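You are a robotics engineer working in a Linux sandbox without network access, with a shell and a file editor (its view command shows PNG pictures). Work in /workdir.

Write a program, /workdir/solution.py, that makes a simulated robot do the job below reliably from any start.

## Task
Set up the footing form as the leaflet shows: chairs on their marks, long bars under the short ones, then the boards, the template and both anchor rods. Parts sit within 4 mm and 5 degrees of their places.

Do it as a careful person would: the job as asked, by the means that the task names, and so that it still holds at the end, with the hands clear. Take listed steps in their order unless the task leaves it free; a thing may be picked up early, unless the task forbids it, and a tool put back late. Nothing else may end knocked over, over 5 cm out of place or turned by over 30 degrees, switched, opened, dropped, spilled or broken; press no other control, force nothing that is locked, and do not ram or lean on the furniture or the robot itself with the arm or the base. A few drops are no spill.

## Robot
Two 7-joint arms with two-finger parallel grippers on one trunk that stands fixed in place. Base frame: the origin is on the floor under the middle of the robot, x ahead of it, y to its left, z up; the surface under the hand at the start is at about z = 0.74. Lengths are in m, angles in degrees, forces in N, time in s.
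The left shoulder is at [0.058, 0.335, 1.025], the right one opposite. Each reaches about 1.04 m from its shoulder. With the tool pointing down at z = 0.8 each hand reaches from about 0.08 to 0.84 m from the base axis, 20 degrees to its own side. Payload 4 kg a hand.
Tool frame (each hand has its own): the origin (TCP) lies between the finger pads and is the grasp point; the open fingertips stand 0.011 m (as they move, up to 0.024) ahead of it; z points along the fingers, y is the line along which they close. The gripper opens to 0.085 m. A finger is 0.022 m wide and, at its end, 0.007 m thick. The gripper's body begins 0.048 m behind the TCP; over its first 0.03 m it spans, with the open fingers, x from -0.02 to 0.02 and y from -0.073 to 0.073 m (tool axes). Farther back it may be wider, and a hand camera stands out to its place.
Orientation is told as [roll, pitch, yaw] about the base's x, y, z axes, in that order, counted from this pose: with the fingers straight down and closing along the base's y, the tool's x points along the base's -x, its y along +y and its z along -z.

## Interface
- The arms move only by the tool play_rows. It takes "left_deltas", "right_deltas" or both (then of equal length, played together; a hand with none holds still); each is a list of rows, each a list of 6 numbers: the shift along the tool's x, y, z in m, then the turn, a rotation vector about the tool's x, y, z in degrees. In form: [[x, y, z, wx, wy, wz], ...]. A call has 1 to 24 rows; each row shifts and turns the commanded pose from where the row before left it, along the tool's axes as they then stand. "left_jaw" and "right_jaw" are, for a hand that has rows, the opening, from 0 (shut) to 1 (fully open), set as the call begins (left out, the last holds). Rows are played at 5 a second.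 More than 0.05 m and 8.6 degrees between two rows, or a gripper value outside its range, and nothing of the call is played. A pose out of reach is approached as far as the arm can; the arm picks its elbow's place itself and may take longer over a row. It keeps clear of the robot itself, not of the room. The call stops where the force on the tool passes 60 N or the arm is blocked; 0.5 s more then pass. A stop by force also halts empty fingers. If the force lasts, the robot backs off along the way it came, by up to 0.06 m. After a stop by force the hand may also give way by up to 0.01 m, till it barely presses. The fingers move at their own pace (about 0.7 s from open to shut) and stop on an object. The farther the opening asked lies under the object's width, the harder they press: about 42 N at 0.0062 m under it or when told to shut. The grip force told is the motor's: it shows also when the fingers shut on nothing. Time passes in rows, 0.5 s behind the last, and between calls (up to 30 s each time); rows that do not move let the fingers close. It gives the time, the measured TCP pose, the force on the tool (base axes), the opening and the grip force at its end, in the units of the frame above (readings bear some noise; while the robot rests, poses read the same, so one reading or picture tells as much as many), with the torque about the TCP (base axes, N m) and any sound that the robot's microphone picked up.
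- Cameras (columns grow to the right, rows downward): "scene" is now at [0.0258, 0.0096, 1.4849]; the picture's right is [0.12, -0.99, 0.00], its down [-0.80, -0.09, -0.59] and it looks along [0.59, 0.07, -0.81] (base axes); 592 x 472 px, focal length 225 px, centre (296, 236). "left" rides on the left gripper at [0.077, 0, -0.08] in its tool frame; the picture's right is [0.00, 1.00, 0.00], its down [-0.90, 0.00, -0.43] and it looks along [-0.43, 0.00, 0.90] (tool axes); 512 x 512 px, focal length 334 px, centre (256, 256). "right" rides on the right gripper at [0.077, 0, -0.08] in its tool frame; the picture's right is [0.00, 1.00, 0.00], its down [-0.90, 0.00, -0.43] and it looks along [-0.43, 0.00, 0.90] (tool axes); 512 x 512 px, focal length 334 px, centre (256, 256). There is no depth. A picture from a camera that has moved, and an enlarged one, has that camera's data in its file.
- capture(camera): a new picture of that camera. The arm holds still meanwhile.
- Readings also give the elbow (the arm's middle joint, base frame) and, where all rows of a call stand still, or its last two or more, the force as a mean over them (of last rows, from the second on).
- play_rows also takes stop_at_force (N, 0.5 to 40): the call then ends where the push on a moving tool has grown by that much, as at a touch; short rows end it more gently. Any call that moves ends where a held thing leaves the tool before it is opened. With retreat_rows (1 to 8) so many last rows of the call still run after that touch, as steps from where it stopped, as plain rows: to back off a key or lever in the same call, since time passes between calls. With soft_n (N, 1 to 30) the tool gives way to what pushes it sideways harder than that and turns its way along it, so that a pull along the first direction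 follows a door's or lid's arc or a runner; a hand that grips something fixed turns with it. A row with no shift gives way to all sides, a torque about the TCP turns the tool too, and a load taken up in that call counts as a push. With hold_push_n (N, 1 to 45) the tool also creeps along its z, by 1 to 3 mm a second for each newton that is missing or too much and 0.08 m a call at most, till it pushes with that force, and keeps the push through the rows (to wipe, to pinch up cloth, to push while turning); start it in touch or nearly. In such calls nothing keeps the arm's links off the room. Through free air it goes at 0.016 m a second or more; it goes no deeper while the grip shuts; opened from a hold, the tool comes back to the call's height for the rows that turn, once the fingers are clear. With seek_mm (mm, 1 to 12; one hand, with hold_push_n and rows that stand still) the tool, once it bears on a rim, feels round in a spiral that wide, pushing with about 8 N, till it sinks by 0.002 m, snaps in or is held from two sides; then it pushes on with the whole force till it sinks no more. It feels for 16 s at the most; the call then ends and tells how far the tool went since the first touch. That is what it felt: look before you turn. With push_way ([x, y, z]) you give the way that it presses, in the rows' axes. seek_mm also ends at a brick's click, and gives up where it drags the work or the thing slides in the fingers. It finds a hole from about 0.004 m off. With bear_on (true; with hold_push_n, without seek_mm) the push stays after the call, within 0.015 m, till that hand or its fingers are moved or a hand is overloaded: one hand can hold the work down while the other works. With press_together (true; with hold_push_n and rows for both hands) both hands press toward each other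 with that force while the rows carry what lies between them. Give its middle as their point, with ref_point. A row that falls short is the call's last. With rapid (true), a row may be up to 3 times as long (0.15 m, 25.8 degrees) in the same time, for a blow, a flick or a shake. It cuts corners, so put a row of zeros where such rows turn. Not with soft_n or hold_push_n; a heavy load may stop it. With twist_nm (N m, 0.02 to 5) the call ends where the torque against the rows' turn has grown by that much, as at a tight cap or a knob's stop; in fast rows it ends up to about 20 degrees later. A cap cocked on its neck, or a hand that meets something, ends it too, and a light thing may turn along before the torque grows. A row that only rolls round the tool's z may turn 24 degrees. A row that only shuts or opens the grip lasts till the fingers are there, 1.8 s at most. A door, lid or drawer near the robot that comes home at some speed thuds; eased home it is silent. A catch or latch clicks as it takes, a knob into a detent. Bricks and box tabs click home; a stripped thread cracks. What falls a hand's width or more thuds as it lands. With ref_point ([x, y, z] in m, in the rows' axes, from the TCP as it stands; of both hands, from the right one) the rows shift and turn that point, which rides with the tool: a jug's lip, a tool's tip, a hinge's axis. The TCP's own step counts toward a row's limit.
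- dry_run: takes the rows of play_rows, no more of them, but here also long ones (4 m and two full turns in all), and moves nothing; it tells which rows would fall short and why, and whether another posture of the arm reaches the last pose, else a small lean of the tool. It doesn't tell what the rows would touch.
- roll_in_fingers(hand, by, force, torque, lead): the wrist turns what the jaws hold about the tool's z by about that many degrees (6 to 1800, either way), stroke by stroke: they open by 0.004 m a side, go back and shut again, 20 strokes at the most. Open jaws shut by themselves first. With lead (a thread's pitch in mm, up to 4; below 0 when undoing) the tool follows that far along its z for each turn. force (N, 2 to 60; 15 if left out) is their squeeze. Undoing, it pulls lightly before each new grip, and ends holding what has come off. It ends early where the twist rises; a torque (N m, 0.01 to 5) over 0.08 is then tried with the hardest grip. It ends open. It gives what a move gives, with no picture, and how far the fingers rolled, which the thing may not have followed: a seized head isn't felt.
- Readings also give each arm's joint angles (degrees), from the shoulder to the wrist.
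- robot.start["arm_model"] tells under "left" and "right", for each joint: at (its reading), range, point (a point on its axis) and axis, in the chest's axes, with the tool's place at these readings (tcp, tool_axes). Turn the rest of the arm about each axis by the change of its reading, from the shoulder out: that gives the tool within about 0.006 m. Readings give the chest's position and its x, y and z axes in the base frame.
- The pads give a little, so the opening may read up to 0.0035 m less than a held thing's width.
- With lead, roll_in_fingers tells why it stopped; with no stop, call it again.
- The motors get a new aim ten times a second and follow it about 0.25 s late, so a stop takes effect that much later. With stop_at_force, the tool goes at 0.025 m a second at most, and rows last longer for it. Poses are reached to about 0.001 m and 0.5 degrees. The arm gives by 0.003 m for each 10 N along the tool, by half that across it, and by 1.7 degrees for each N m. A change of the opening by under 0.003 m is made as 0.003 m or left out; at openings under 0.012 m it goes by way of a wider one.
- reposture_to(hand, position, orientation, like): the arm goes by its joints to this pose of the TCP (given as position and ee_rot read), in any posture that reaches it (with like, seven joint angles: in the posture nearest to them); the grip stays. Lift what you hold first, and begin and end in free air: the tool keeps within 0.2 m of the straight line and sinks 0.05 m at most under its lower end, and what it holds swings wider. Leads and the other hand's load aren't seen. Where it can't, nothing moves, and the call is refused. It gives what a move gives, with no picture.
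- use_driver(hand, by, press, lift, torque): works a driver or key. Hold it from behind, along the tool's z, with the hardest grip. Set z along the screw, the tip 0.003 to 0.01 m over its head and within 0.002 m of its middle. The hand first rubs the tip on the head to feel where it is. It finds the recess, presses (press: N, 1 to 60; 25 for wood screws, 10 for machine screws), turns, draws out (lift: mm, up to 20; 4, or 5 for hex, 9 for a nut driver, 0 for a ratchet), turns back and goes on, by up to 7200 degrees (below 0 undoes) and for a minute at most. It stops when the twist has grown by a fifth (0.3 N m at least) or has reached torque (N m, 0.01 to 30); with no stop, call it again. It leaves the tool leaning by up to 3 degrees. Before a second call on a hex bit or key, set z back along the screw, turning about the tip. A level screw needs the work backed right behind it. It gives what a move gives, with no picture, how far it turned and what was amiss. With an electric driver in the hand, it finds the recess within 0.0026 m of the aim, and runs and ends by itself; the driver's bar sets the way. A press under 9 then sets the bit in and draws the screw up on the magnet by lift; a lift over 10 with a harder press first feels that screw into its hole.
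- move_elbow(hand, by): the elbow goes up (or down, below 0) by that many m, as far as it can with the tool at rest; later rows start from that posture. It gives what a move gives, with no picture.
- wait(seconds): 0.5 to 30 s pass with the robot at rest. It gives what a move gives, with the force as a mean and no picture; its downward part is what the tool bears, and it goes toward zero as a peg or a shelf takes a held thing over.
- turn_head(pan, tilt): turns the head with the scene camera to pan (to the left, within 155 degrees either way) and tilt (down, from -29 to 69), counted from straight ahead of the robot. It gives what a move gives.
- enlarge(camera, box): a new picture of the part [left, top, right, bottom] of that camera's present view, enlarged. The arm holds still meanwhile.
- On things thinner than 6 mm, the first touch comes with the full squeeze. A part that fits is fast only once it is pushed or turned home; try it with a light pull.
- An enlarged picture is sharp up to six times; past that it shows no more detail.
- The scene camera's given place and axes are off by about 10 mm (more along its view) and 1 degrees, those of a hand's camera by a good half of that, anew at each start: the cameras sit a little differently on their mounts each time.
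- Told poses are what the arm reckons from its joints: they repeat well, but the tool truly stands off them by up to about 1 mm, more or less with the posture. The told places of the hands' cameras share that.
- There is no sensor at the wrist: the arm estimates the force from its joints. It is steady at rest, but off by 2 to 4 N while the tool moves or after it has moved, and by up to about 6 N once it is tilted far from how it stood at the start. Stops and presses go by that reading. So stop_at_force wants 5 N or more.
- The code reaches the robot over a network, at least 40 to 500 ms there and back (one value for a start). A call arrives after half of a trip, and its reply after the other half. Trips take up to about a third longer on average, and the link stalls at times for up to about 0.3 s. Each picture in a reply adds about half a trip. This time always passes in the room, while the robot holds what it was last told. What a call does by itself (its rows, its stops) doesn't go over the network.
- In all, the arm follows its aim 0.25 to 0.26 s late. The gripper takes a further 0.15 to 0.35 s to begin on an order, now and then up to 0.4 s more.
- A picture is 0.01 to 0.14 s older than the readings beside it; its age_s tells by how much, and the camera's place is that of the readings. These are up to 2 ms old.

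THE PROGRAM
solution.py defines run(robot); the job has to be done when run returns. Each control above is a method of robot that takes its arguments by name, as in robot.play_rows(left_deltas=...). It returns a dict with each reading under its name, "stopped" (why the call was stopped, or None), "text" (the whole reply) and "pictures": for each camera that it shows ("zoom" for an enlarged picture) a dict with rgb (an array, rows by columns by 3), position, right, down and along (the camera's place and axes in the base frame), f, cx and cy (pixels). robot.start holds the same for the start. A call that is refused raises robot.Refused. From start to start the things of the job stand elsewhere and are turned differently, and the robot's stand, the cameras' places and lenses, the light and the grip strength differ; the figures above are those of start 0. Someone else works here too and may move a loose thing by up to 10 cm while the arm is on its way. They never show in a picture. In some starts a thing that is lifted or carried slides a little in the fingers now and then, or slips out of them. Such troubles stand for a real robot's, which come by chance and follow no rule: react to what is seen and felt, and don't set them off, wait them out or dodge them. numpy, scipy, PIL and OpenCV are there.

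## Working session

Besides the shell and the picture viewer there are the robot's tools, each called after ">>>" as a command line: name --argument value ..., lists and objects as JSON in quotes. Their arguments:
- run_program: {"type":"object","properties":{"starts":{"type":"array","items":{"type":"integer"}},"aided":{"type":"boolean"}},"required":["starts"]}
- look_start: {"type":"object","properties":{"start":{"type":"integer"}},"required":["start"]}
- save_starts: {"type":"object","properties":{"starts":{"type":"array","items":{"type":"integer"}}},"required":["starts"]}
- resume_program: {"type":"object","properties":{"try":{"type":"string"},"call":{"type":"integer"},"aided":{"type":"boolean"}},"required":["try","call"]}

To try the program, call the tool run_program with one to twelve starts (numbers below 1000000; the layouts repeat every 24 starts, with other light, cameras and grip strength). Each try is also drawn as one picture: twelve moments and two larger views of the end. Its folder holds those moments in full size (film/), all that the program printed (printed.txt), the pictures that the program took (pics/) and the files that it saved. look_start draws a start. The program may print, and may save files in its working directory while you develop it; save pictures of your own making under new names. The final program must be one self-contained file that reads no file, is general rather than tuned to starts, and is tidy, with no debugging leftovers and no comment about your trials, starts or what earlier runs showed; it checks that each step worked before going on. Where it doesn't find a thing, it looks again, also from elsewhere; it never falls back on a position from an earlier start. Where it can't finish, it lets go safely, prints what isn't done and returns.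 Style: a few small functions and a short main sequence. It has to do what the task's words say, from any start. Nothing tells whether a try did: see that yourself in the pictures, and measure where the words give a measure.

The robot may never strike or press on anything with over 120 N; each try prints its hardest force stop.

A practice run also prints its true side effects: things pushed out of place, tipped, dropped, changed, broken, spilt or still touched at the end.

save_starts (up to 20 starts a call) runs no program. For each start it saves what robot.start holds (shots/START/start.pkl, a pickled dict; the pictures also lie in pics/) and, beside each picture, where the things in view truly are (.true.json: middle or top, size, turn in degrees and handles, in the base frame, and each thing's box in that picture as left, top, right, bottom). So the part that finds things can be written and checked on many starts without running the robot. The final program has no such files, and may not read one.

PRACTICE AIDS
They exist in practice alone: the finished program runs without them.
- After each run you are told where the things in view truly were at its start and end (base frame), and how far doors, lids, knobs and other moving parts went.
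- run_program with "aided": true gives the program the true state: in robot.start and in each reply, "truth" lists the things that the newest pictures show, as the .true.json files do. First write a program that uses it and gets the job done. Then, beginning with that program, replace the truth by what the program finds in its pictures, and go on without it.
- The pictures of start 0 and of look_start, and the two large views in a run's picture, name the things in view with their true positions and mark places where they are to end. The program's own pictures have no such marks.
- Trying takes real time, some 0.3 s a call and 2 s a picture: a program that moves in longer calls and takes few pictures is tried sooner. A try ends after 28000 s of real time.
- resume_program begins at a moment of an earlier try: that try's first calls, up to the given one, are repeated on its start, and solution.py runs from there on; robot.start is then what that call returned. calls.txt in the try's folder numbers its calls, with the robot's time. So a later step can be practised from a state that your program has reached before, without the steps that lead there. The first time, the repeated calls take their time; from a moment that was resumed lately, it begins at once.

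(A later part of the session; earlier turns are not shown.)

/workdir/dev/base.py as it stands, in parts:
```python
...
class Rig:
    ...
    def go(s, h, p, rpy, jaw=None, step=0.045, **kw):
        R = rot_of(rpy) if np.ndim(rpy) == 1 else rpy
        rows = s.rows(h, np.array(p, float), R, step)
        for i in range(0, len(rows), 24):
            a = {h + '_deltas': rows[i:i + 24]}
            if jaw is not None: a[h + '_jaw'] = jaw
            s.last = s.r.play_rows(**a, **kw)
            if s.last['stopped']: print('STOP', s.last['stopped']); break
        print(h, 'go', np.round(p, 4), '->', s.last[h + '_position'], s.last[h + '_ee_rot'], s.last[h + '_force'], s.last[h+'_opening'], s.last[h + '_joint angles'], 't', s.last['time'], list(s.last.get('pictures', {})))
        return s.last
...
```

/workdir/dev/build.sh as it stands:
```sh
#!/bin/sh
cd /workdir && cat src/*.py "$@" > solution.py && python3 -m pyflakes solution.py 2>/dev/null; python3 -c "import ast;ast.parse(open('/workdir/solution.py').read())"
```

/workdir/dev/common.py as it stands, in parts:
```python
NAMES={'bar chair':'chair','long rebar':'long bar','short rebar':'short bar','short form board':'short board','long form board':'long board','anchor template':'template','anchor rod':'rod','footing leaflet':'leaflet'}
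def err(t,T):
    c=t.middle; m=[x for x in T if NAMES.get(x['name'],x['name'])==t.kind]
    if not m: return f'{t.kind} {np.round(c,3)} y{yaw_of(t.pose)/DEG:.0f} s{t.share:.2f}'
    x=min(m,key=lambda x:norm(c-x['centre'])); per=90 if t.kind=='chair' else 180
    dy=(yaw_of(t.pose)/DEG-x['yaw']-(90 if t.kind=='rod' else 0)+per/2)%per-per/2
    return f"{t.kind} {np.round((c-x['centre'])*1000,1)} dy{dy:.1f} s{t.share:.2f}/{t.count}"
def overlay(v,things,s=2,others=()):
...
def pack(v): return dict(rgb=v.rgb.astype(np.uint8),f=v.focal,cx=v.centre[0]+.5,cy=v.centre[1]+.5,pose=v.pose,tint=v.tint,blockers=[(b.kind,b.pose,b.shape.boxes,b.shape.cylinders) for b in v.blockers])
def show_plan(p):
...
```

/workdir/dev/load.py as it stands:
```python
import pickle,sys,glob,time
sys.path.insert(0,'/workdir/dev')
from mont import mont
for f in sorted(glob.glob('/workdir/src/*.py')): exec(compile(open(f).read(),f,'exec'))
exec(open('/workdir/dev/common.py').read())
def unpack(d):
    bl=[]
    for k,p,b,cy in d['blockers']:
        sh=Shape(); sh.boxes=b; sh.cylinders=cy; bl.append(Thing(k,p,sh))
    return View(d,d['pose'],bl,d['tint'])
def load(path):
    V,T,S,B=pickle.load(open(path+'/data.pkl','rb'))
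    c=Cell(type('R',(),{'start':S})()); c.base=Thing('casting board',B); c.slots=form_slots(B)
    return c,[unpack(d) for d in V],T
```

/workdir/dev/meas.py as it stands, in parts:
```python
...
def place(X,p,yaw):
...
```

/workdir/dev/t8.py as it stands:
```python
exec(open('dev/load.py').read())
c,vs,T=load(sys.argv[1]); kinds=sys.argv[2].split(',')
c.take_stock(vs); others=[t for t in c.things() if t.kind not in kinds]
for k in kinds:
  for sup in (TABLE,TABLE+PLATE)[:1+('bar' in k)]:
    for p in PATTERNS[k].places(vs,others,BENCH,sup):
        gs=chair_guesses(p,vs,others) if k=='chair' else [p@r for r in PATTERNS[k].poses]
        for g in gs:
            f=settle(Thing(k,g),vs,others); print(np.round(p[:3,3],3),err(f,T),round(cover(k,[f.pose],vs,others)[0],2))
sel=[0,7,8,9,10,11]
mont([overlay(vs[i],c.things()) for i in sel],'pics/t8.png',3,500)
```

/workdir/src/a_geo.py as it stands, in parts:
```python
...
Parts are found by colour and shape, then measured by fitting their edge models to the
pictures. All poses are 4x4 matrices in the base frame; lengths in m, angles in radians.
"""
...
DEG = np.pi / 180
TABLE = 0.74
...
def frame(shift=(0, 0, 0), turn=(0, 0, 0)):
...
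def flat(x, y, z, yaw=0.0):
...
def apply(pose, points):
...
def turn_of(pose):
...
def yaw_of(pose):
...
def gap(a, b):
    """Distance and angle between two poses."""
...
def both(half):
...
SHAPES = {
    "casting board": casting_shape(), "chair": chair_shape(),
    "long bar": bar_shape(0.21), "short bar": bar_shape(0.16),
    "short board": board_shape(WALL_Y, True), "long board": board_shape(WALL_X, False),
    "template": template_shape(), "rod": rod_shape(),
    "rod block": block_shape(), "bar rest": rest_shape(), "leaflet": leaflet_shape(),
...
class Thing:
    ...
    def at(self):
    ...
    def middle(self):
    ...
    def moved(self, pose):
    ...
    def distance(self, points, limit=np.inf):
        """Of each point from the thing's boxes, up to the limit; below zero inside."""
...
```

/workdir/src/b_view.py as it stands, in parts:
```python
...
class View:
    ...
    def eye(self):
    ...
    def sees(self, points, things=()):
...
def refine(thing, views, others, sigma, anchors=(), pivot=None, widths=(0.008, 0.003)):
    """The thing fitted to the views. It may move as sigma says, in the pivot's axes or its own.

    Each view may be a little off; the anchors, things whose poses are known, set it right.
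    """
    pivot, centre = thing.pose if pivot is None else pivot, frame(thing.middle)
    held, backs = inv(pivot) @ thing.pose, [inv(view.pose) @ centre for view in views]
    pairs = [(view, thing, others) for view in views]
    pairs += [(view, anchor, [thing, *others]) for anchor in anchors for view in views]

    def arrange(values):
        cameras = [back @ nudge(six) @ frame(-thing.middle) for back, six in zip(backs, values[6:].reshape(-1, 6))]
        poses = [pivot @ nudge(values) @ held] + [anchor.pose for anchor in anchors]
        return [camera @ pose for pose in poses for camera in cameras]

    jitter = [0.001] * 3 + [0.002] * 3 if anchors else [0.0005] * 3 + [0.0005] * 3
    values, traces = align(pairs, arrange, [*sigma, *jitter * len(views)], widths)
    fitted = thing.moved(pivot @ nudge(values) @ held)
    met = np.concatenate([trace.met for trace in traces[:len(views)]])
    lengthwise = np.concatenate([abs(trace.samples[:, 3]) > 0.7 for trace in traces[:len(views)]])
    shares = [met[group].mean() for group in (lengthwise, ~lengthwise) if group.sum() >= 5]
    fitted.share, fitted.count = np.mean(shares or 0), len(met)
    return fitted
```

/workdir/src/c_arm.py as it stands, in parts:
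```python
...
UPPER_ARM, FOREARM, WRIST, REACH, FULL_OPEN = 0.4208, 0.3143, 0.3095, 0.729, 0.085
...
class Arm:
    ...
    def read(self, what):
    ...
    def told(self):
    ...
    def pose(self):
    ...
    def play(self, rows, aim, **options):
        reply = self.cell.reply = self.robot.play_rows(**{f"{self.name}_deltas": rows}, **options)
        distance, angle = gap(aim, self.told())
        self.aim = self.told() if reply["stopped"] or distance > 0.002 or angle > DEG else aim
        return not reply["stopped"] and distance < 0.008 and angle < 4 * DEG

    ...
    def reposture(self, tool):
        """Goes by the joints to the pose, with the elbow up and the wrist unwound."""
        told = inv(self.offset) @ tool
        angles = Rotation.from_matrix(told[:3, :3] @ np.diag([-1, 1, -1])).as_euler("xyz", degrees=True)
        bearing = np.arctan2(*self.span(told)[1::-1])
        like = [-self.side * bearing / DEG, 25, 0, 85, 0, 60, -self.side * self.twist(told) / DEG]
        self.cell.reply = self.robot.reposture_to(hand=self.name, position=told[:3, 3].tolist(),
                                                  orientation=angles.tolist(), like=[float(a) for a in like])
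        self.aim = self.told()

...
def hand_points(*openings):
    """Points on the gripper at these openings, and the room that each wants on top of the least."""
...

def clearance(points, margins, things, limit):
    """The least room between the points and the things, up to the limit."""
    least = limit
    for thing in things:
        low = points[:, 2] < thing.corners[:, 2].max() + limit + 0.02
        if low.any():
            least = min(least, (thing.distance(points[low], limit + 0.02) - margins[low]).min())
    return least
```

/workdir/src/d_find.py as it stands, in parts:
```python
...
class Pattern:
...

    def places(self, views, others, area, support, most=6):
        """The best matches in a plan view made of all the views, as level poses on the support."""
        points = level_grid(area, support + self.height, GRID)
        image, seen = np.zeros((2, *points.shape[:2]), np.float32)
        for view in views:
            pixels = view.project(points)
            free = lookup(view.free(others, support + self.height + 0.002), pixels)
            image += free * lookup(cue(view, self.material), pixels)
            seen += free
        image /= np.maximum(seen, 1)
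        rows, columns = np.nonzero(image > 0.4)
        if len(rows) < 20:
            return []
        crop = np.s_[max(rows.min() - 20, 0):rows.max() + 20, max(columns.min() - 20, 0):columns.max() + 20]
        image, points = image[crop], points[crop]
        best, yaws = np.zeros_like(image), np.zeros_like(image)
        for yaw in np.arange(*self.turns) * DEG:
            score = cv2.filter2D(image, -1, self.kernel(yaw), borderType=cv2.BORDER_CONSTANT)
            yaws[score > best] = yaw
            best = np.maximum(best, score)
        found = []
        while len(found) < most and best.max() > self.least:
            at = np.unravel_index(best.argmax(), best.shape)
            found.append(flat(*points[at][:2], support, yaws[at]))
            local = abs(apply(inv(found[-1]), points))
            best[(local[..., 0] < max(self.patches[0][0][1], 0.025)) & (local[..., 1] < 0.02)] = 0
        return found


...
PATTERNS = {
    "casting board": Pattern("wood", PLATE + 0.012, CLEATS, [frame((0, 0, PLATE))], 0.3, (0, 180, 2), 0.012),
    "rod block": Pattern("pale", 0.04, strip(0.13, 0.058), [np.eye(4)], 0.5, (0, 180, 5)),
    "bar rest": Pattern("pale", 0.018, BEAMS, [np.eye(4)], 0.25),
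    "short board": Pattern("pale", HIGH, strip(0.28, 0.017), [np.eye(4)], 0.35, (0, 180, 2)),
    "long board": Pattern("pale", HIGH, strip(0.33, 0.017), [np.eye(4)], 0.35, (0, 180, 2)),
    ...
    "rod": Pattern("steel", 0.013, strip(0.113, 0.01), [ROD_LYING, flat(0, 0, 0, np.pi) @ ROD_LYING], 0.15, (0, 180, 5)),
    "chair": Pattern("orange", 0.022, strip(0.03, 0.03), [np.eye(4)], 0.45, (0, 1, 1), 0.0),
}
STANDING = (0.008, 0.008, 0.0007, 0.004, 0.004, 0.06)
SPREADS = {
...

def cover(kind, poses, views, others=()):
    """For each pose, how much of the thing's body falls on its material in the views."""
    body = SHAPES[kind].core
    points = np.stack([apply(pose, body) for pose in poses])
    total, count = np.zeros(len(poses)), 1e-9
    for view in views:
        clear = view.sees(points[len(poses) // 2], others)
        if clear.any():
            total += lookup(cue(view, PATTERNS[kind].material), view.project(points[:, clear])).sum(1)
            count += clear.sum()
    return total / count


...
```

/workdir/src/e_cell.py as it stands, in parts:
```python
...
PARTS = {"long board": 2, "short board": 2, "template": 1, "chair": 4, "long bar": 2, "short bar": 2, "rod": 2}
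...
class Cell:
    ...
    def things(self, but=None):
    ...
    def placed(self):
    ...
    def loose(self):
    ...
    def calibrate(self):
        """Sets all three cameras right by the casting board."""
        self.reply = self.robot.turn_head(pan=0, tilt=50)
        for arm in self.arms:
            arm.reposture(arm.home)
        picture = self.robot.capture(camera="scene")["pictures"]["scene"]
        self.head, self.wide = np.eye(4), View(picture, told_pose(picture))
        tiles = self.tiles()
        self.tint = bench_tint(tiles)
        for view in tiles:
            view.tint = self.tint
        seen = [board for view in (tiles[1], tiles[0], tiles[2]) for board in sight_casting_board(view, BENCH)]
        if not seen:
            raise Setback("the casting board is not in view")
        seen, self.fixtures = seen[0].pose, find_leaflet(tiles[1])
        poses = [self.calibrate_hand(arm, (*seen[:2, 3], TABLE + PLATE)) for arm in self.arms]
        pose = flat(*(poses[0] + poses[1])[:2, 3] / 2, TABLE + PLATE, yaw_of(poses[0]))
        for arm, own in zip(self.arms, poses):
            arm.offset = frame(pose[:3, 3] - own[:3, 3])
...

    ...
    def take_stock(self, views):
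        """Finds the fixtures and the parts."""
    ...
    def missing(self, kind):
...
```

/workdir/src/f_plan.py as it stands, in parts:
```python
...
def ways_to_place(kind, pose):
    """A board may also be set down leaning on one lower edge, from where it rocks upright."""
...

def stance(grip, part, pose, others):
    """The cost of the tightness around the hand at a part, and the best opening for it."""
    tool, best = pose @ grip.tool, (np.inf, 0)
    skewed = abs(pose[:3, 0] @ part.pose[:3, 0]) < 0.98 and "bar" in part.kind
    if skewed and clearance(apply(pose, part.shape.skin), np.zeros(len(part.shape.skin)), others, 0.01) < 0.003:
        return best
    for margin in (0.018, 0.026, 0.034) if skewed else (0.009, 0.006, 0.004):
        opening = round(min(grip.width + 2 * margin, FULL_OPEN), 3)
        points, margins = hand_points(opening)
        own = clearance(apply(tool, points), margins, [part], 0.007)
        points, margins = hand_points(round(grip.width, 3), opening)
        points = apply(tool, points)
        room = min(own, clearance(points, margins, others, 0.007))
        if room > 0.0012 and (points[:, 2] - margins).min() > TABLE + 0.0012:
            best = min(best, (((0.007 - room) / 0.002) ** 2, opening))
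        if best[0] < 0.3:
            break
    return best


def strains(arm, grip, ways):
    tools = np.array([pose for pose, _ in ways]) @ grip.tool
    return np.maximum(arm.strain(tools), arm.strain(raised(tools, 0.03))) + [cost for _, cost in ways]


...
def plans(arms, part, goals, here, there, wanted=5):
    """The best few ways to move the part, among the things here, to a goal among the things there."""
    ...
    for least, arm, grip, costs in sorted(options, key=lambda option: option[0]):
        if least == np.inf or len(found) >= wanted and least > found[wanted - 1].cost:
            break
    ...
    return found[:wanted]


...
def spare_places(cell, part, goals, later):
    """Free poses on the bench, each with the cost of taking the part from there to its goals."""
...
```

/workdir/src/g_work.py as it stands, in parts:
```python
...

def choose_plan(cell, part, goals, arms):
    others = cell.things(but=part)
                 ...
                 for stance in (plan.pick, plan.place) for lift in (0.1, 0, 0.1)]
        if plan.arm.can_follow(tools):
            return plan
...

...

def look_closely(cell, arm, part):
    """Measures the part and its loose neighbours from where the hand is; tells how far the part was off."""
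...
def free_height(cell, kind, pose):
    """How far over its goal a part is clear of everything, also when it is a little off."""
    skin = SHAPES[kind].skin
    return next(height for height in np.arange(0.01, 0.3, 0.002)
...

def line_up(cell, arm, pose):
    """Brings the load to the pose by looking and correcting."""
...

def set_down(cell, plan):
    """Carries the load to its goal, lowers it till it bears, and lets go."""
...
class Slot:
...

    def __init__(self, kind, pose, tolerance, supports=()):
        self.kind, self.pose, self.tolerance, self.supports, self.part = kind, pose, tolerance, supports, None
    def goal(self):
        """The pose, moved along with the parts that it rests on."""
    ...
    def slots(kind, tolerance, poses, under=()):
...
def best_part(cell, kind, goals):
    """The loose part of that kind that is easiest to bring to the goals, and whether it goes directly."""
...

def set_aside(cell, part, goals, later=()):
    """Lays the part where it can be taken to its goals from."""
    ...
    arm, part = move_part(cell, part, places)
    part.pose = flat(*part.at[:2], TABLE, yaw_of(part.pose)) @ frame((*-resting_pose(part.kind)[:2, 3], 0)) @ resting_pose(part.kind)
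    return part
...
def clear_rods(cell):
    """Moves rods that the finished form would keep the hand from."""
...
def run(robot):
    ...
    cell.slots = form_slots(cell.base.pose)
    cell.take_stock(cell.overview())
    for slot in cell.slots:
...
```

```bash
cd /workdir && python3 - <<'EOF'
p='/workdir/src/d_find.py'; s=open(p).read()
s=s.replace("[np.eye(4)], 0.45, (0, 1, 1), 0.0)","[np.eye(4)], 0.33, (0, 1, 1), 0.035)")
s=s.replace("area, support, most=6):","area, support, most=8):")
a=s.index('STANDING = ('); b=s.index('def cover(')
s=s[:a]+'''RESTING = (0.008, 0.008, 1e-4, 1e-4, 1e-4, 0.08)
LEANING = {
    "long bar": (0.008, 0.008, 0.003, 1e-4, 0.02, 0.06), "short bar": (0.008, 0.008, 0.003, 1e-4, 0.03, 0.06),
    "rod": (0.008, 0.006, 0.002, 1e-4, 0.03, 0.08), "chair": (0.005, 0.005, 0.001, 0.01, 0.01, 0.15),
}


def on_the_bench(thing):
    """The thing's pose if it lay flat on the bench where it is."""
    rest = PATTERNS[thing.kind].poses[0]
    return flat(*thing.at[:2], TABLE, yaw_of(thing.pose)) @ frame((-rest[0, 3], 0, 0)) @ rest


def settle(thing, views, others):
    """A thing at rest, fitted to the few views that show it best."""
    def worth(view):
        return view.sees(apply(thing.pose, thing.shape.core), others).mean() * view.focal / norm(view.eye - thing.at)

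    worths = {view: worth(view) for view in views}
    best = sorted((view for view in views if worths[view] > 0), key=worths.get)[-4:]
    if not best:
        return thing.moved(thing.pose)
    if thing.kind in LEANING:
        thing = refine(thing, best, others, LEANING[thing.kind])
        level = thing.moved(on_the_bench(thing))
        if abs(level.corners - thing.corners)[:, 2].max() > 0.0035:
            return thing
        thing = level
    return refine(thing, best, others, RESTING, pivot=frame(thing.middle))


'''+s[b:]
open(p,'w').write(s)
p='/workdir/src/g_work.py'; s=open(p).read()
a=s.index('    part.pose = flat(*part.at[:2]'); b=s.index('\n',a)
s=s[:a]+'    part.pose = on_the_bench(part)'+s[b:]
open(p,'w').write(s)
p='/workdir/src/b_view.py'; s=open(p).read()
s=s.replace("if anchors else [0.0005] * 3 + [0.0005] * 3","if anchors else [0.0005, 0.0005, 0.001] + [0.0005] * 3")
open(p,'w').write(s)
EOF
python3 dev/t7.py runs/009_start24 runs/009_start38
```

```text
runs/009_start24 12s
leaflet [1.026 0.149 0.875] y-9 s0.00; rod block [ 0.761 -0.194  0.76 ] y91 s1.00; bar rest [ 0.586 -0.195  0.751] y91 s0.93; short board [-0.4  1.1  0.3] dy0.5 s0.83/1152; long board [-1.  0.  0.] dy-0.7 s0.75/985; long board [-1.3  0.   0.1] dy-0.5 s0.72/1017; short board [-1.2  0.2  0.4] dy0.1 s0.84/741; template [-0.4  0.7  0.1] dy-0.2 s0.97/710; chair [1.8 0.7 0. ] dy1.2 s0.93/860; chair [ 1.7 -0.5  0. ] dy0.5 s0.93/675; chair [0.8 2.2 0. ] dy0.1 s0.91/725; chair [1.  1.3 0. ] dy0.1 s0.90/714; long bar [ 0.7 -0.5  1.6] dy0.4 s0.98/385; short bar [ 0.1 -0.5  1.7] dy0.4 s0.96/303; short bar [1.8 0.9 0.3] dy0.3 s0.94/308; long bar [-0.3 -0.6  1.2] dy0.5 s0.92/302; rod [1.5 1.5 0.1] dy-0.5 s0.89/471; rod [-0.7  1.2  0.1] dy0.5 s0.82/445
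   chair l 0.1 g[-4. 46.] [c0.0 lean25 tw40 L0.642 o45] [c0.0 lean25 tw15 L0.513 o45] h0.010 0.1s
   chair r 0.0 g[-2. 46.] [c0.0 lean15 tw12 L0.461 o45] [c0.0 lean15 tw-36 L0.656 o45] h0.010 0.1s
   chair r 0.2 g[-4. 46.] [c0.0 lean25 tw39 L0.493 o45] [c0.1 lean25 tw52 L0.650 o45] h0.010 0.1s
   chair r 1.0 g[-4. 46.] [c0.6 lean35 tw54 L0.688 o45] [c0.1 lean35 tw-50 L0.506 o45] h0.010 0.1s
   long bar r 0.8 g[-7. 17.] [c0.2 lean34 tw-18 L0.365 o31] [c0.3 lean35 tw66 L0.669 o31] h0.022 2.1s
   long bar r 1.6 g[-1. 22.] [c0.5 lean14 tw-24 L0.495 o25] [c0.1 lean15 tw53 L0.640 o31] h0.022 4.5s
   short bar l 0.2 g[-5. 18.] [c0.1 lean24 tw53 L0.647 o31] [c0.1 lean25 tw17 L0.467 o31] h0.010 1.4s
   short bar r 1.4 g[-1. 22.] [c0.4 lean15 tw-80 L0.643 o31] [c0.0 lean15 tw-39 L0.622 o31] h0.010 3.4s
   short board l 0.7 g[22. 87.] [c0.0 lean15 tw-0 L0.546 o37] [c0.0 lean15 tw8 L0.536 o37] h0.016 0.5s
   short board l 1.0 g[22. 87.] [c0.3 lean15 tw-6 L0.534 o31] [c0.0 lean15 tw34 L0.634 o37] h0.016 0.3s
   long board l 2.5 g[-3. 87.] [c0.3 lean15 tw-8 L0.520 o31] [c2.2 lean15 tw-79 L0.708 o37] h0.094 0.5s
   long board l 0.3 g[-3. 87.] [c0.0 lean15 tw-17 L0.514 o37] [c0.3 lean15 tw-75 L0.496 o37] h0.094 0.2s
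   template l 0.4 g[-3. 28.] [c0.1 lean15 tw-54 L0.592 o56] [c0.4 lean15 tw-78 L0.607 o56] h0.022 0.1s
   rod r 4.1 g[41. 11.] [c2.3 lean36 tw98 L0.680 o31] [c1.4 lean48 tw102 L0.663 o31] h0.084 2.6s
   STAGE 84    rod None h0.084 25.8s
runs/009_start38 12s
leaflet [ 1.064 -0.027  0.875] y-9 s0.00; rod block [ 0.81  -0.346  0.76 ] y90 s0.99; bar rest [ 0.612 -0.333  0.751] y98 s0.82; short board [ 0.5 -0.1  0.4] dy-0.2 s0.96/999; short board [-0.   0.1  0.4] dy0.6 s0.91/1192; long board [ 0.4 -0.2  0.2] dy0.3 s0.93/1167; long board [-0.4  0.3  0.1] dy-0.0 s0.95/940; template [0.6 0.4 0.1] dy0.5 s0.96/1045; chair [-0.2 -0.7 -0. ] dy-0.1 s0.90/711; chair [ 0.  -0.6 -0. ] dy-0.6 s0.89/757; chair [-0.1 -1.3  0. ] dy-0.4 s0.92/569; chair [-0.6  0.  -0. ] dy-0.4 s0.90/505; short bar [ 0.4 -0.4 -1. ] dy0.1 s0.96/349; short bar [-0.3  0.   0.3] dy-0.1 s1.00/217; long bar [-0.3  0.3 -0.2] dy-0.1 s0.88/395; long bar [ 0.2 -0.1 -0.9] dy0.2 s0.90/379; rod [ 0.1 -1.7  0.1] dy1.3 s0.86/479; rod [ 0.6 -1.   0.1] dy1.3 s0.87/447
   chair r 0.4 g[-4. 46.] [c0.0 lean35 tw13 L0.602 o45] [c0.0 lean35 tw-35 L0.639 o45] h0.010 0.1s
   chair r 0.1 g[-4. 46.] [c0.0 lean25 tw37 L0.575 o45] [c0.0 lean25 tw-25 L0.632 o45] h0.010 0.2s
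   chair r 0.0 g[-2. 46.] [c0.0 lean15 tw7 L0.526 o45] [c0.0 lean15 tw-38 L0.602 o45] h0.010 0.1s
   chair r 0.0 g[-2. 46.] [c0.0 lean15 tw37 L0.598 o45] [c0.0 lean15 tw-30 L0.547 o45] h0.010 0.1s
   long bar r 0.0 g[-4. 17.] [c0.0 lean15 tw12 L0.472 o31] [c0.0 lean15 tw-34 L0.663 o31] h0.022 2.1s
   long bar r 2.4 g[-1. 22.] [c1.4 lean17 tw7 L0.473 o31] [c0.0 lean15 tw-26 L0.616 o31] h0.022 5.0s
   short bar r 1.8 g[-7. 17.] [c0.2 lean35 tw9 L0.363 o31] [c1.3 lean36 tw82 L0.672 o31] h0.010 1.3s
   short bar r 1.2 g[-1. 22.] [c0.0 lean15 tw-26 L0.448 o31] [c0.2 lean15 tw67 L0.611 o31] h0.010 3.2s
   short board r 27.4 g[-31.  86.] [c0.4 lean45 tw-49 L0.654 o31] [c25.6 lean46 tw88 L0.727 o37] h0.016 0.3s
   short board l 0.4 g[-3. 87.] [c0.3 lean15 tw14 L0.589 o31] [c0.1 lean15 tw-62 L0.581 o37] h0.016 0.3s
   long board l 0.0 g[-3. 87.] [c0.0 lean15 tw6 L0.549 o37] [c0.0 lean15 tw24 L0.616 o37] h0.094 0.3s
   long board l 0.9 g[-6. 86.] [c0.1 lean45 tw-4 L0.430 o37] [c0.1 lean45 tw48 L0.622 o37] h0.094 0.3s
   template l 0.3 g[-3. 28.] [c0.0 lean15 tw4 L0.575 o56] [c0.3 lean15 tw32 L0.673 o56] h0.022 0.1s
   rod r 8.3 g[42.  9.] [c6.8 lean42 tw-109 L0.656 o21] [c1.4 lean42 tw102 L0.670 o31] h0.084 9.6s
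   STAGE 84    rod None h0.084 44.2s
```

```bash
cd /workdir && python3 - <<'EOF'
p='/workdir/src/f_plan.py'; s=open(p).read()
a=s.index('def stance('); b=s.index('def strains(')
s=s[:a]+'''def stance(grip, part, pose, others):
    """The cost of the tightness around the hand at a part, and the best opening for it."""
    tool, best = pose @ grip.tool, (np.inf, 0)
    skewed = abs(pose[:3, 0] @ part.pose[:3, 0]) < 0.98 and "bar" in part.kind
    if skewed and clearance(apply(pose, part.shape.skin), 0, others, 0.004) < 0.003:
        return best
    for margin in (0.018, 0.026, 0.034) if skewed else (0.004, 0.006, 0.009):
        opening = round(min(grip.width + 2 * margin, FULL_OPEN), 3)
        points, margins = hand_points(round(grip.width, 3), opening)
        if (points @ tool[2, :3] - margins).min() + tool[2, 3] < TABLE + 0.0012:
            break
        room = clearance(apply(tool, points), margins, others, 0.007)
        if room < 0.0012:
            break
        points, margins = hand_points(opening)
        room = clearance(apply(tool, points), margins, [part], room)
        if room > 0.0012:
            best = min(best, (((0.007 - room) / 0.002) ** 2, opening))
    return best


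'''+s[b:]
s=s.replace("if least == np.inf or len(found)","if least > 45 or len(found)")
open(p,'w').write(s)
p='/workdir/src/c_arm.py'; s=open(p).read()
a=s.index('def clearance(')
s=s[:a]+'''def clearance(points, margins, things, limit):
    """The least room between the points, less their margins, and the things, up to the limit."""
    margins = np.broadcast_to(margins, len(points))
    for thing in things:
        corners, reach = thing.corners, limit + margins
        near = np.nonzero(points[:, 2] - reach < corners[:, 2].max())[0]
        outside = np.maximum(corners.min(0) - points[near], points[near] - corners.max(0)).max(1)
        near = near[outside < reach[near]]
        if len(near):
            limit = min(limit, (thing.distance(points[near], reach[near].max()) - margins[near]).min() + 1e-9)
        if limit < 0:
            break
    return limit
'''
open(p,'w').write(s)
p='/workdir/src/g_work.py'; s=open(p).read()
a=s.index('    skin = SHAPES[kind].skin'); b=s.index('def line_up(')
s=s[:a]+'''    skin = apply(pose, SHAPES[kind].skin)
    return next(height for height in np.arange(0.01, 0.3, 0.002)
                if all(clearance(skin + (x, y, height), 0, cell.things(), 0.005) > 0.004
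                       for x, y in product(both(0.004), repeat=2)))


'''+s[b:]
open(p,'w').write(s)
EOF
cat > dev/t7.py <<'EOF'
exec(open('dev/load.py').read())
def set_aside(c,part,goals,later=()):
    t0=time.time(); o=c.things(but=part)
    pl=spare_places(c,part,goals,list(later)); P=plans(c.arms,part,pl,o,o) if pl else []
    print('   STAGE',part.kind,part.at.round(2),len(pl),show_plan(P[0]) if P else 'NONE',f'{time.time()-t0:.1f}s')
    if P: part.pose=on_the_bench(part.moved(P[0].place.part))
for path in sys.argv[1:]:
    c,vs,T=load(path); t0=time.time(); c.take_stock(vs); print(path,f'{time.time()-t0:.0f}s')
    for t in c.parts:
        e=min(norm(t.middle[:2]-x['centre'][:2]) for x in T if NAMES.get(x['name'])==t.kind)
        if e>0.003 or t.share<0.75: print('  ?',err(t,T))
    if len(c.parts)<15 or len(c.fixtures)<4: print('  MISSING',[k for k in PARTS if c.missing(k)],[f.kind for f in c.fixtures]); continue
    t1=time.time()
    for slot in c.slots:
        if slot is c.slots[8]: clear_rods(c)
        t0=time.time(); goals=ways_to_place(slot.kind,slot.goal())
        part,direct=best_part(c,slot.kind,goals); o=c.things(but=part); P=plans(c.arms,part,goals,o,o)
        if not P: set_aside(c,part,goals); P=plans(c.arms,part,goals,o,o)
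        if not P or P[0].cost>5: print('  ',slot.kind,show_plan(P[0]) if P else None,f'h{free_height(c,slot.kind,slot.pose):.3f} {time.time()-t0:.1f}s')
        part.pose=slot.pose; slot.part=part
    print(f'  plan {time.time()-t1:.0f}s')
EOF
python3 dev/t7.py runs/009_start24 runs/009_start38
cat > dev/tail.py <<'EOF'

# ---- dev instrumentation
import pickle, time, traceback
LOG=open('log.txt','w'); TRUTH={}; CELL=[]; NPIC=[0]; PICS=True
def log(*a):
    print(f"[{CELL[0].reply.get('time',0):.0f}s c{NCALL[0]}]" if CELL else '',*a,file=LOG,flush=True)
NCALL=[0]
def save(tag,views,things,others=()):
    if not PICS: return
    ims=[cv2.resize(im,(int(im.shape[1]*640/im.shape[0]),640),interpolation=cv2.INTER_AREA) for im in (overlay(v,things,2,others) for v in views)]
    NPIC[0]+=1; cv2.imwrite(f'o{NPIC[0]:03d}_{tag}.jpg',np.hstack(ims)); log('   pic',NPIC[0],tag)
def hook(owner,name,after=None,before=None):
    f=owner[name] if isinstance(owner,dict) else getattr(owner,name)
    def g(*a,**k):
        if before: before(*a,**k)
        try: r=f(*a,**k)
        except Setback as e:
            if not getattr(e,'told',0): log('SETBACK in',name,e); e.told=1
            raise
        if after: after(r,*a,**k)
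        return r
    if isinstance(owner,dict): owner[name]=g
    else: setattr(owner,name,g)
G=globals(); LAST=[]; FITS=[]
def terr(t): return err(t,TRUTH['now']) if TRUTH.get('now') else f'{t.kind} {np.round(t.middle,4)} s{t.share:.2f}/{t.count}'
hook(G,'refine',lambda r,thing,views,*a,**k:(LAST.__setitem__(slice(None),views),FITS.append(r)))
hook(G,'choose_plan',lambda r,c,part,*a:log(' plan',part.kind,part.at.round(3),show_plan(r)))
hook(G,'look_closely',lambda r,c,arm,part:(log('  look',terr(FITS[0]),f'moved {r*1000:.1f}'),save('look',LAST,c.loose(),c.things())),lambda *a:FITS.clear())
def after_track(r,c,arm):
    log('  track',terr(r),'fits',len(FITS),'inhand',np.round(arm.load.pose[:3,3]*1000,1),np.round(turn_of(arm.load.pose)/DEG,1),'open',arm.read('opening')); save('track',LAST,[r,c.base,*c.placed()],c.things())
hook(G,'track',after_track,lambda *a:FITS.clear())
hook(G,'inspect',lambda r,c,arm,part,exp:(log('  inspect',terr(FITS[0]),'off',np.round((inv(exp)@part.pose)[:3,3]*1000,1),np.round(turn_of(inv(exp)@part.pose)/DEG,1),'others',' '.join(f'{f.share:.2f}' for f in FITS[1:])),save('inspect',LAST,[part,c.base,*c.placed()],c.things())),lambda *a:FITS.clear())
hook(G,'fill',lambda r,c,slot:log('filled' if slot.part else 'NOT FILLED',slot.kind),lambda c,slot:log('FILL',slot.kind,slot.pose[:3,3].round(3)))
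hook(G,'set_aside',None,lambda c,part,*a:log('ASIDE',part.kind))
hook(G,'let_go',None,lambda c,arm,o:log('  let go at',np.round((arm.pose@arm.load.pose)[:3,3],4),'F',arm.read('force')))
for n in ('pick_up','set_down'): hook(G,n)
def after_play(r,arm,rows,aim,**k):
    rep=arm.cell.reply
    if not r: log('   play failed',arm.name,rep['stopped'],np.round(gap(aim,arm.told()),4),arm.read('joint angles'),arm.read('force'),rep['text'][:200].replace('\n',' '))
    if 'thud' in rep['text'] or 'sound' in rep['text']: log('   SOUND',[l for l in rep['text'].split('\n') if 'sound' in l or 'thud' in l])
hook(Arm,'play',after_play)
hook(Arm,'can_follow',lambda r,arm,goals:r or log('   dry run refuses',arm.name))
hook(Cell,'__init__',lambda r,c,robot:CELL.append(c))
def after_stock(r,c,views):
    T=list(TRUTH.get('all',{}).values())
    pickle.dump(([pack(v) for v in views],T,{k:v for k,v in c.robot.start.items() if k!='pictures'},c.base.pose),open('data.pkl','wb'))
    log('stock',len(c.parts),[f.kind for f in c.fixtures],' '.join(f'{t.share:.2f}' for t in c.parts))
hook(Cell,'take_stock',after_stock)
_run=run
def run(robot):
    def seen(r,**k):
        NCALL[0]+=1
        if 'pictures' in r and r['pictures'] and r.get('truth'):
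            TRUTH['now']=TRUTH.get('last',[])+r['truth']; TRUTH['last']=r['truth']
            for t in r['truth']: TRUTH.setdefault('all',{})[(t['name'],round(t['centre'][0],2),round(t['centre'][1],2))]=t
    for n in ('capture','enlarge','play_rows','dry_run','reposture_to','turn_head'): hook(robot,n,seen)
    t0=time.time()
    try: _run(robot)
    except Exception as e:
        log(traceback.format_exc()); print('EXC',repr(e))
        if LAST: save('last',LAST,FITS[-1:])
    c=CELL[0]; print('filled',sum(bool(s.part) for s in c.slots),f'real {time.time()-t0:.0f}s cpu {time.process_time():.0f}s')
EOF
dev/build.sh dev/common.py dev/tail.py
```

```text
runs/009_start24 14s
  ? long board [-1.3  0.   0.1] dy-0.5 s0.72/1017
   STAGE rod [0.83 0.03 0.76] 77 l 12.7 g[-37.  20.] [c2.4 lean34 tw-73 L0.698 o25] [c7.6 lean34 tw-15 L0.696 o31] 3.8s
   rod r 5.2 g[41. 11.] [c3.7 lean35 tw136 L0.667 o31] [c1.1 lean48 tw-95 L0.643 o31] h0.084 1.0s
  plan 12s
runs/009_start38 12s
   STAGE rod [ 0.9  -0.33  0.76] 77 NONE 3.3s
   short board r 27.4 g[-31.  86.] [c0.4 lean45 tw-49 L0.654 o31] [c25.6 lean46 tw88 L0.727 o37] h0.016 0.3s
   rod r 8.3 g[42.  9.] [c6.8 lean42 tw-109 L0.656 o21] [c1.4 lean42 tw102 L0.670 o31] h0.084 1.1s
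   STAGE rod [ 0.9  -0.33  0.76] 84 NONE 6.1s
   rod None h0.084 6.2s
  plan 16s
```

>>> run_program --starts '[24]' --aided true

```text
start 24: the program ran to its end; ended at 181 s after 123 calls; force stops 0; side effects: none; picture: runs/010_start24/film.png
truly, at the start (base frame, m): casting board middle [0.63, 0.11, 0.753], turned -92.0 degrees; bar chair middle [0.474, -0.285, 0.77], turned -23.0 degrees; bar chair middle [0.594, -0.378, 0.77], turned -84.0 degrees; bar chair middle [0.646, -0.458, 0.77], turned 108.0 degrees; bar chair middle [0.852, -0.188, 0.77], turned 54.0 degrees; long rebar middle [0.585, -0.132, 0.759], turned 0.0 degrees; long rebar middle [0.585, -0.216, 0.759], turned 0.0 degrees; short rebar middle [0.585, -0.174, 0.759], turned 0.0 degrees; short rebar middle [0.718, -0.359, 0.746], turned 105.0 degrees; short form board middle [0.654, 0.333, 0.792], turned -1.0 degrees; short form board middle [0.64, 0.384, 0.792], turned -1.0 degrees; long form board middle [0.645, 0.429, 0.784], turned 3.0 degrees; long form board middle [0.627, 0.475, 0.784], turned 0.0 degrees; anchor template middle [0.65, 0.59, 0.749], turned 156.0 degrees; anchor rod middle [0.83, 0.051, 0.753], turned 9.0 degrees; anchor rod middle [0.801, -0.406, 0.753], turned -20.0 degrees
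truly, at the end (base frame, m): casting board middle [0.63, 0.11, 0.753], turned -92.0 degrees; bar chair middle [0.679, 0.18, 0.782], turned 5.0 degrees; bar chair middle [0.594, -0.378, 0.77], turned -84.0 degrees; bar chair middle [0.646, -0.458, 0.77], turned 108.0 degrees; bar chair middle [0.852, -0.188, 0.77], turned 54.0 degrees; long rebar middle [0.585, -0.132, 0.759], turned 0.0 degrees; long rebar middle [0.585, -0.216, 0.759], turned 0.0 degrees; short rebar middle [0.585, -0.174, 0.759], turned 0.0 degrees; short rebar middle [0.718, -0.359, 0.746], turned 105.0 degrees; short form board middle [0.654, 0.333, 0.792], turned -1.0 degrees; short form board middle [0.64, 0.384, 0.792], turned -1.0 degrees; long form board middle [0.645, 0.429, 0.784], turned 3.0 degrees; long form board middle [0.627, 0.475, 0.784], turned 0.0 degrees; anchor template middle [0.65, 0.59, 0.749], turned 156.0 degrees; anchor rod middle [0.83, 0.051, 0.753], turned 9.0 degrees; anchor rod middle [0.801, -0.406, 0.753], turned -20.0 degrees
EXC Setback('the chair is not where it was')
filled 0 real 168s cpu 23s
```

```bash
cd /workdir
cut -c1-220 runs/010_start24/log.txt | head -40; cd runs/010_start24; python3 -c "
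import cv2,glob,numpy as np
L=[cv2.imread(f) for f in sorted(glob.glob('o*.jpg'))]
print(len(L))
L=[L[0],L[1],L[-3],L[-1]]
L=[np.pad(a,((0,0),(0,1500-a.shape[1]),(0,0))) for a in L]
cv2.imwrite('/workdir/pics/v.png',cv2.resize(np.vstack([np.hstack(L[:2]),np.hstack(L[2:])]),None,fx=.55,fy=.55,interpolation=cv2.INTER_AREA))"
```

```text
[124s c78] stock 14 ['casting board', 'leaflet', 'rod block', 'bar rest'] 0.85 0.79 0.75 0.85 0.97 0.94 0.93 0.91 0.87 0.96 0.95 0.93 0.89 0.82
[124s c78] FILL chair [0.682 0.184 0.753]
[124s c79]  plan chair [ 0.476 -0.285  0.74 ] l 0.1 g[-4. 46.] [c0.0 lean25 tw40 L0.641 o45] [c0.0 lean25 tw15 L0.513 o45]
[144s c83]   look chair [-1.5 -0.2  0.6] dy-0.5 s0.93/246 moved 3.2
[144s c83]    pic 1 look
[144s c84]  plan chair [ 0.472 -0.285  0.74 ] l 0.1 g[-4. 46.] [c0.0 lean25 tw39 L0.638 o45] [c0.0 lean25 tw15 L0.513 o45]
[160s c96]   track chair [ 0.2  0.9 -0.9] dy0.1 s0.79/318 fits 1 inhand [-16.2  -1.   45.8] [-176.8   -0.9  -33.4] open 0.0269
[160s c96]    pic 2 track
[161s c99]   track chair [ 0.7  0.9 -3.3] dy-0.1 s0.80/333 fits 1 inhand [-14.7  -0.9  48.4] [-177.4   -1.1  -28.5] open 0.0269
[161s c99]    pic 3 track
[163s c102]   track chair [-0.4  0.5  0.3] dy0.0 s0.86/334 fits 2 inhand [-17.9  -0.8  43.9] [-175.7   -0.7  -39. ] open 0.0269
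[163s c102]    pic 4 track
[164s c105]   track chair [ 0.2  1.3 -1.6] dy-0.3 s0.80/318 fits 1 inhand [-15.9  -1.4  46. ] [-176.7   -0.8  -33.6] open 0.0269
[164s c105]    pic 5 track
[165s c108]   track chair [ 0.5  1.  -2.9] dy-0.5 s0.82/332 fits 1 inhand [-14.3  -1.3  48. ] [-177.5   -1.2  -28.8] open 0.0269
[165s c108]    pic 6 track
[168s c110]   let go at [0.6817 0.1843 0.7531] F [-2.4  0.9 -2.3]
[176s c118]   inspect chair [ 3.6  2.2 -7. ] dy2.1 s0.70/360 off [-1.3 -1.7 -8. ] [-1.3 -0.1  8.6] others 
[176s c118]    pic 7 inspect
[176s c118] NOT FILLED chair
[176s c118] FILL chair [0.682 0.184 0.753]
[176s c119]  plan chair [0.683 0.182 0.745] l 0.0 g[-2. 46.] [c0.0 lean16 tw24 L0.563 o45] [c0.0 lean15 tw14 L0.565 o45]
[181s c123] SETBACK in look_closely the chair is not where it was
[181s c123] Traceback (most recent call last):
  File "solution.py", line 1673, in run
    try: _run(robot)
         ~~~~^^^^^^^
  File "solution.py", line 1592, in run
    fill(cell, slot)
    ~~~~^^^^^^^^^^^^
  File "solution.py", line 1631, in g
    try: r=f(*a,**k)
           ~^^^^^^^^
  File "solution.py", line 1565, in fill
    arm, part = move_part(cell, part, goals)
                ~~~~~~~~~^^^^^^^^^^^^^^^^^^^
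  File "solution.py", line 1483, in move_part
    plan = pick_up(cell, part, goals)
  File "solution.py", line 1631, in g
    try: r=f(*a,**k)
8
```

View /workdir/pics/v.png

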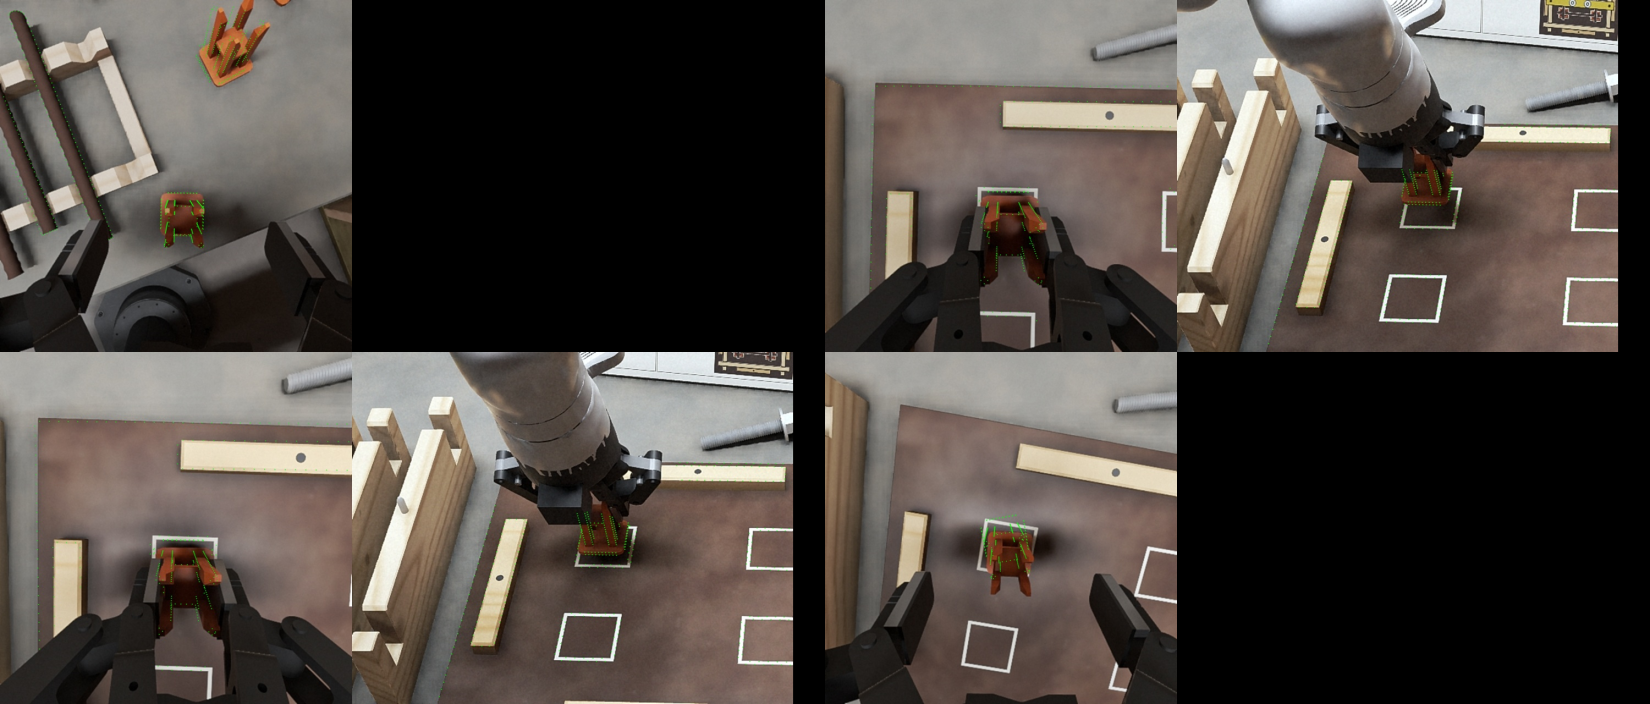

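```bash
cd /workdir/runs/010_start24; ls pics | tail -32 | grep png | tr '\n' ' '; python3 -c "
import cv2,glob,numpy as np
a=cv2.imread('o001_look.jpg')[320:480,250:410]; b=cv2.imread('o002_track.jpg')[320:540,230:450]
import re
fs=sorted(glob.glob('pics/*left.png')); 
c=cv2.imread(fs[-8])[256:384,200:328]; d=cv2.imread(fs[-7])[256:432,184:360]; e=cv2.imread(fs[-2]); f=cv2.imread(sorted(glob.glob('pics/*zoom.png'))[-1])
g=lambda x:cv2.resize(np.uint8(255*(x/255)**0.7),(500,500),interpolation=cv2.INTER_CUBIC)
cv2.imwrite('/workdir/pics/v.png',np.vstack([np.hstack([g(a),g(b),g(e[180:330,180:330])]),np.hstack([g(c),g(d),g(f[150:330,206:386])])]))"
```

```text
096_zoom.png 097_zoom.png 103_left.png 117_left.png 118_zoom.png 121_left.png 122_zoom.png 124_left.png 125_zoom.png 127_left.png 128_zoom.png 130_left.png 131_zoom.png 141_left.png 142_zoom.png 148_left.png 
```

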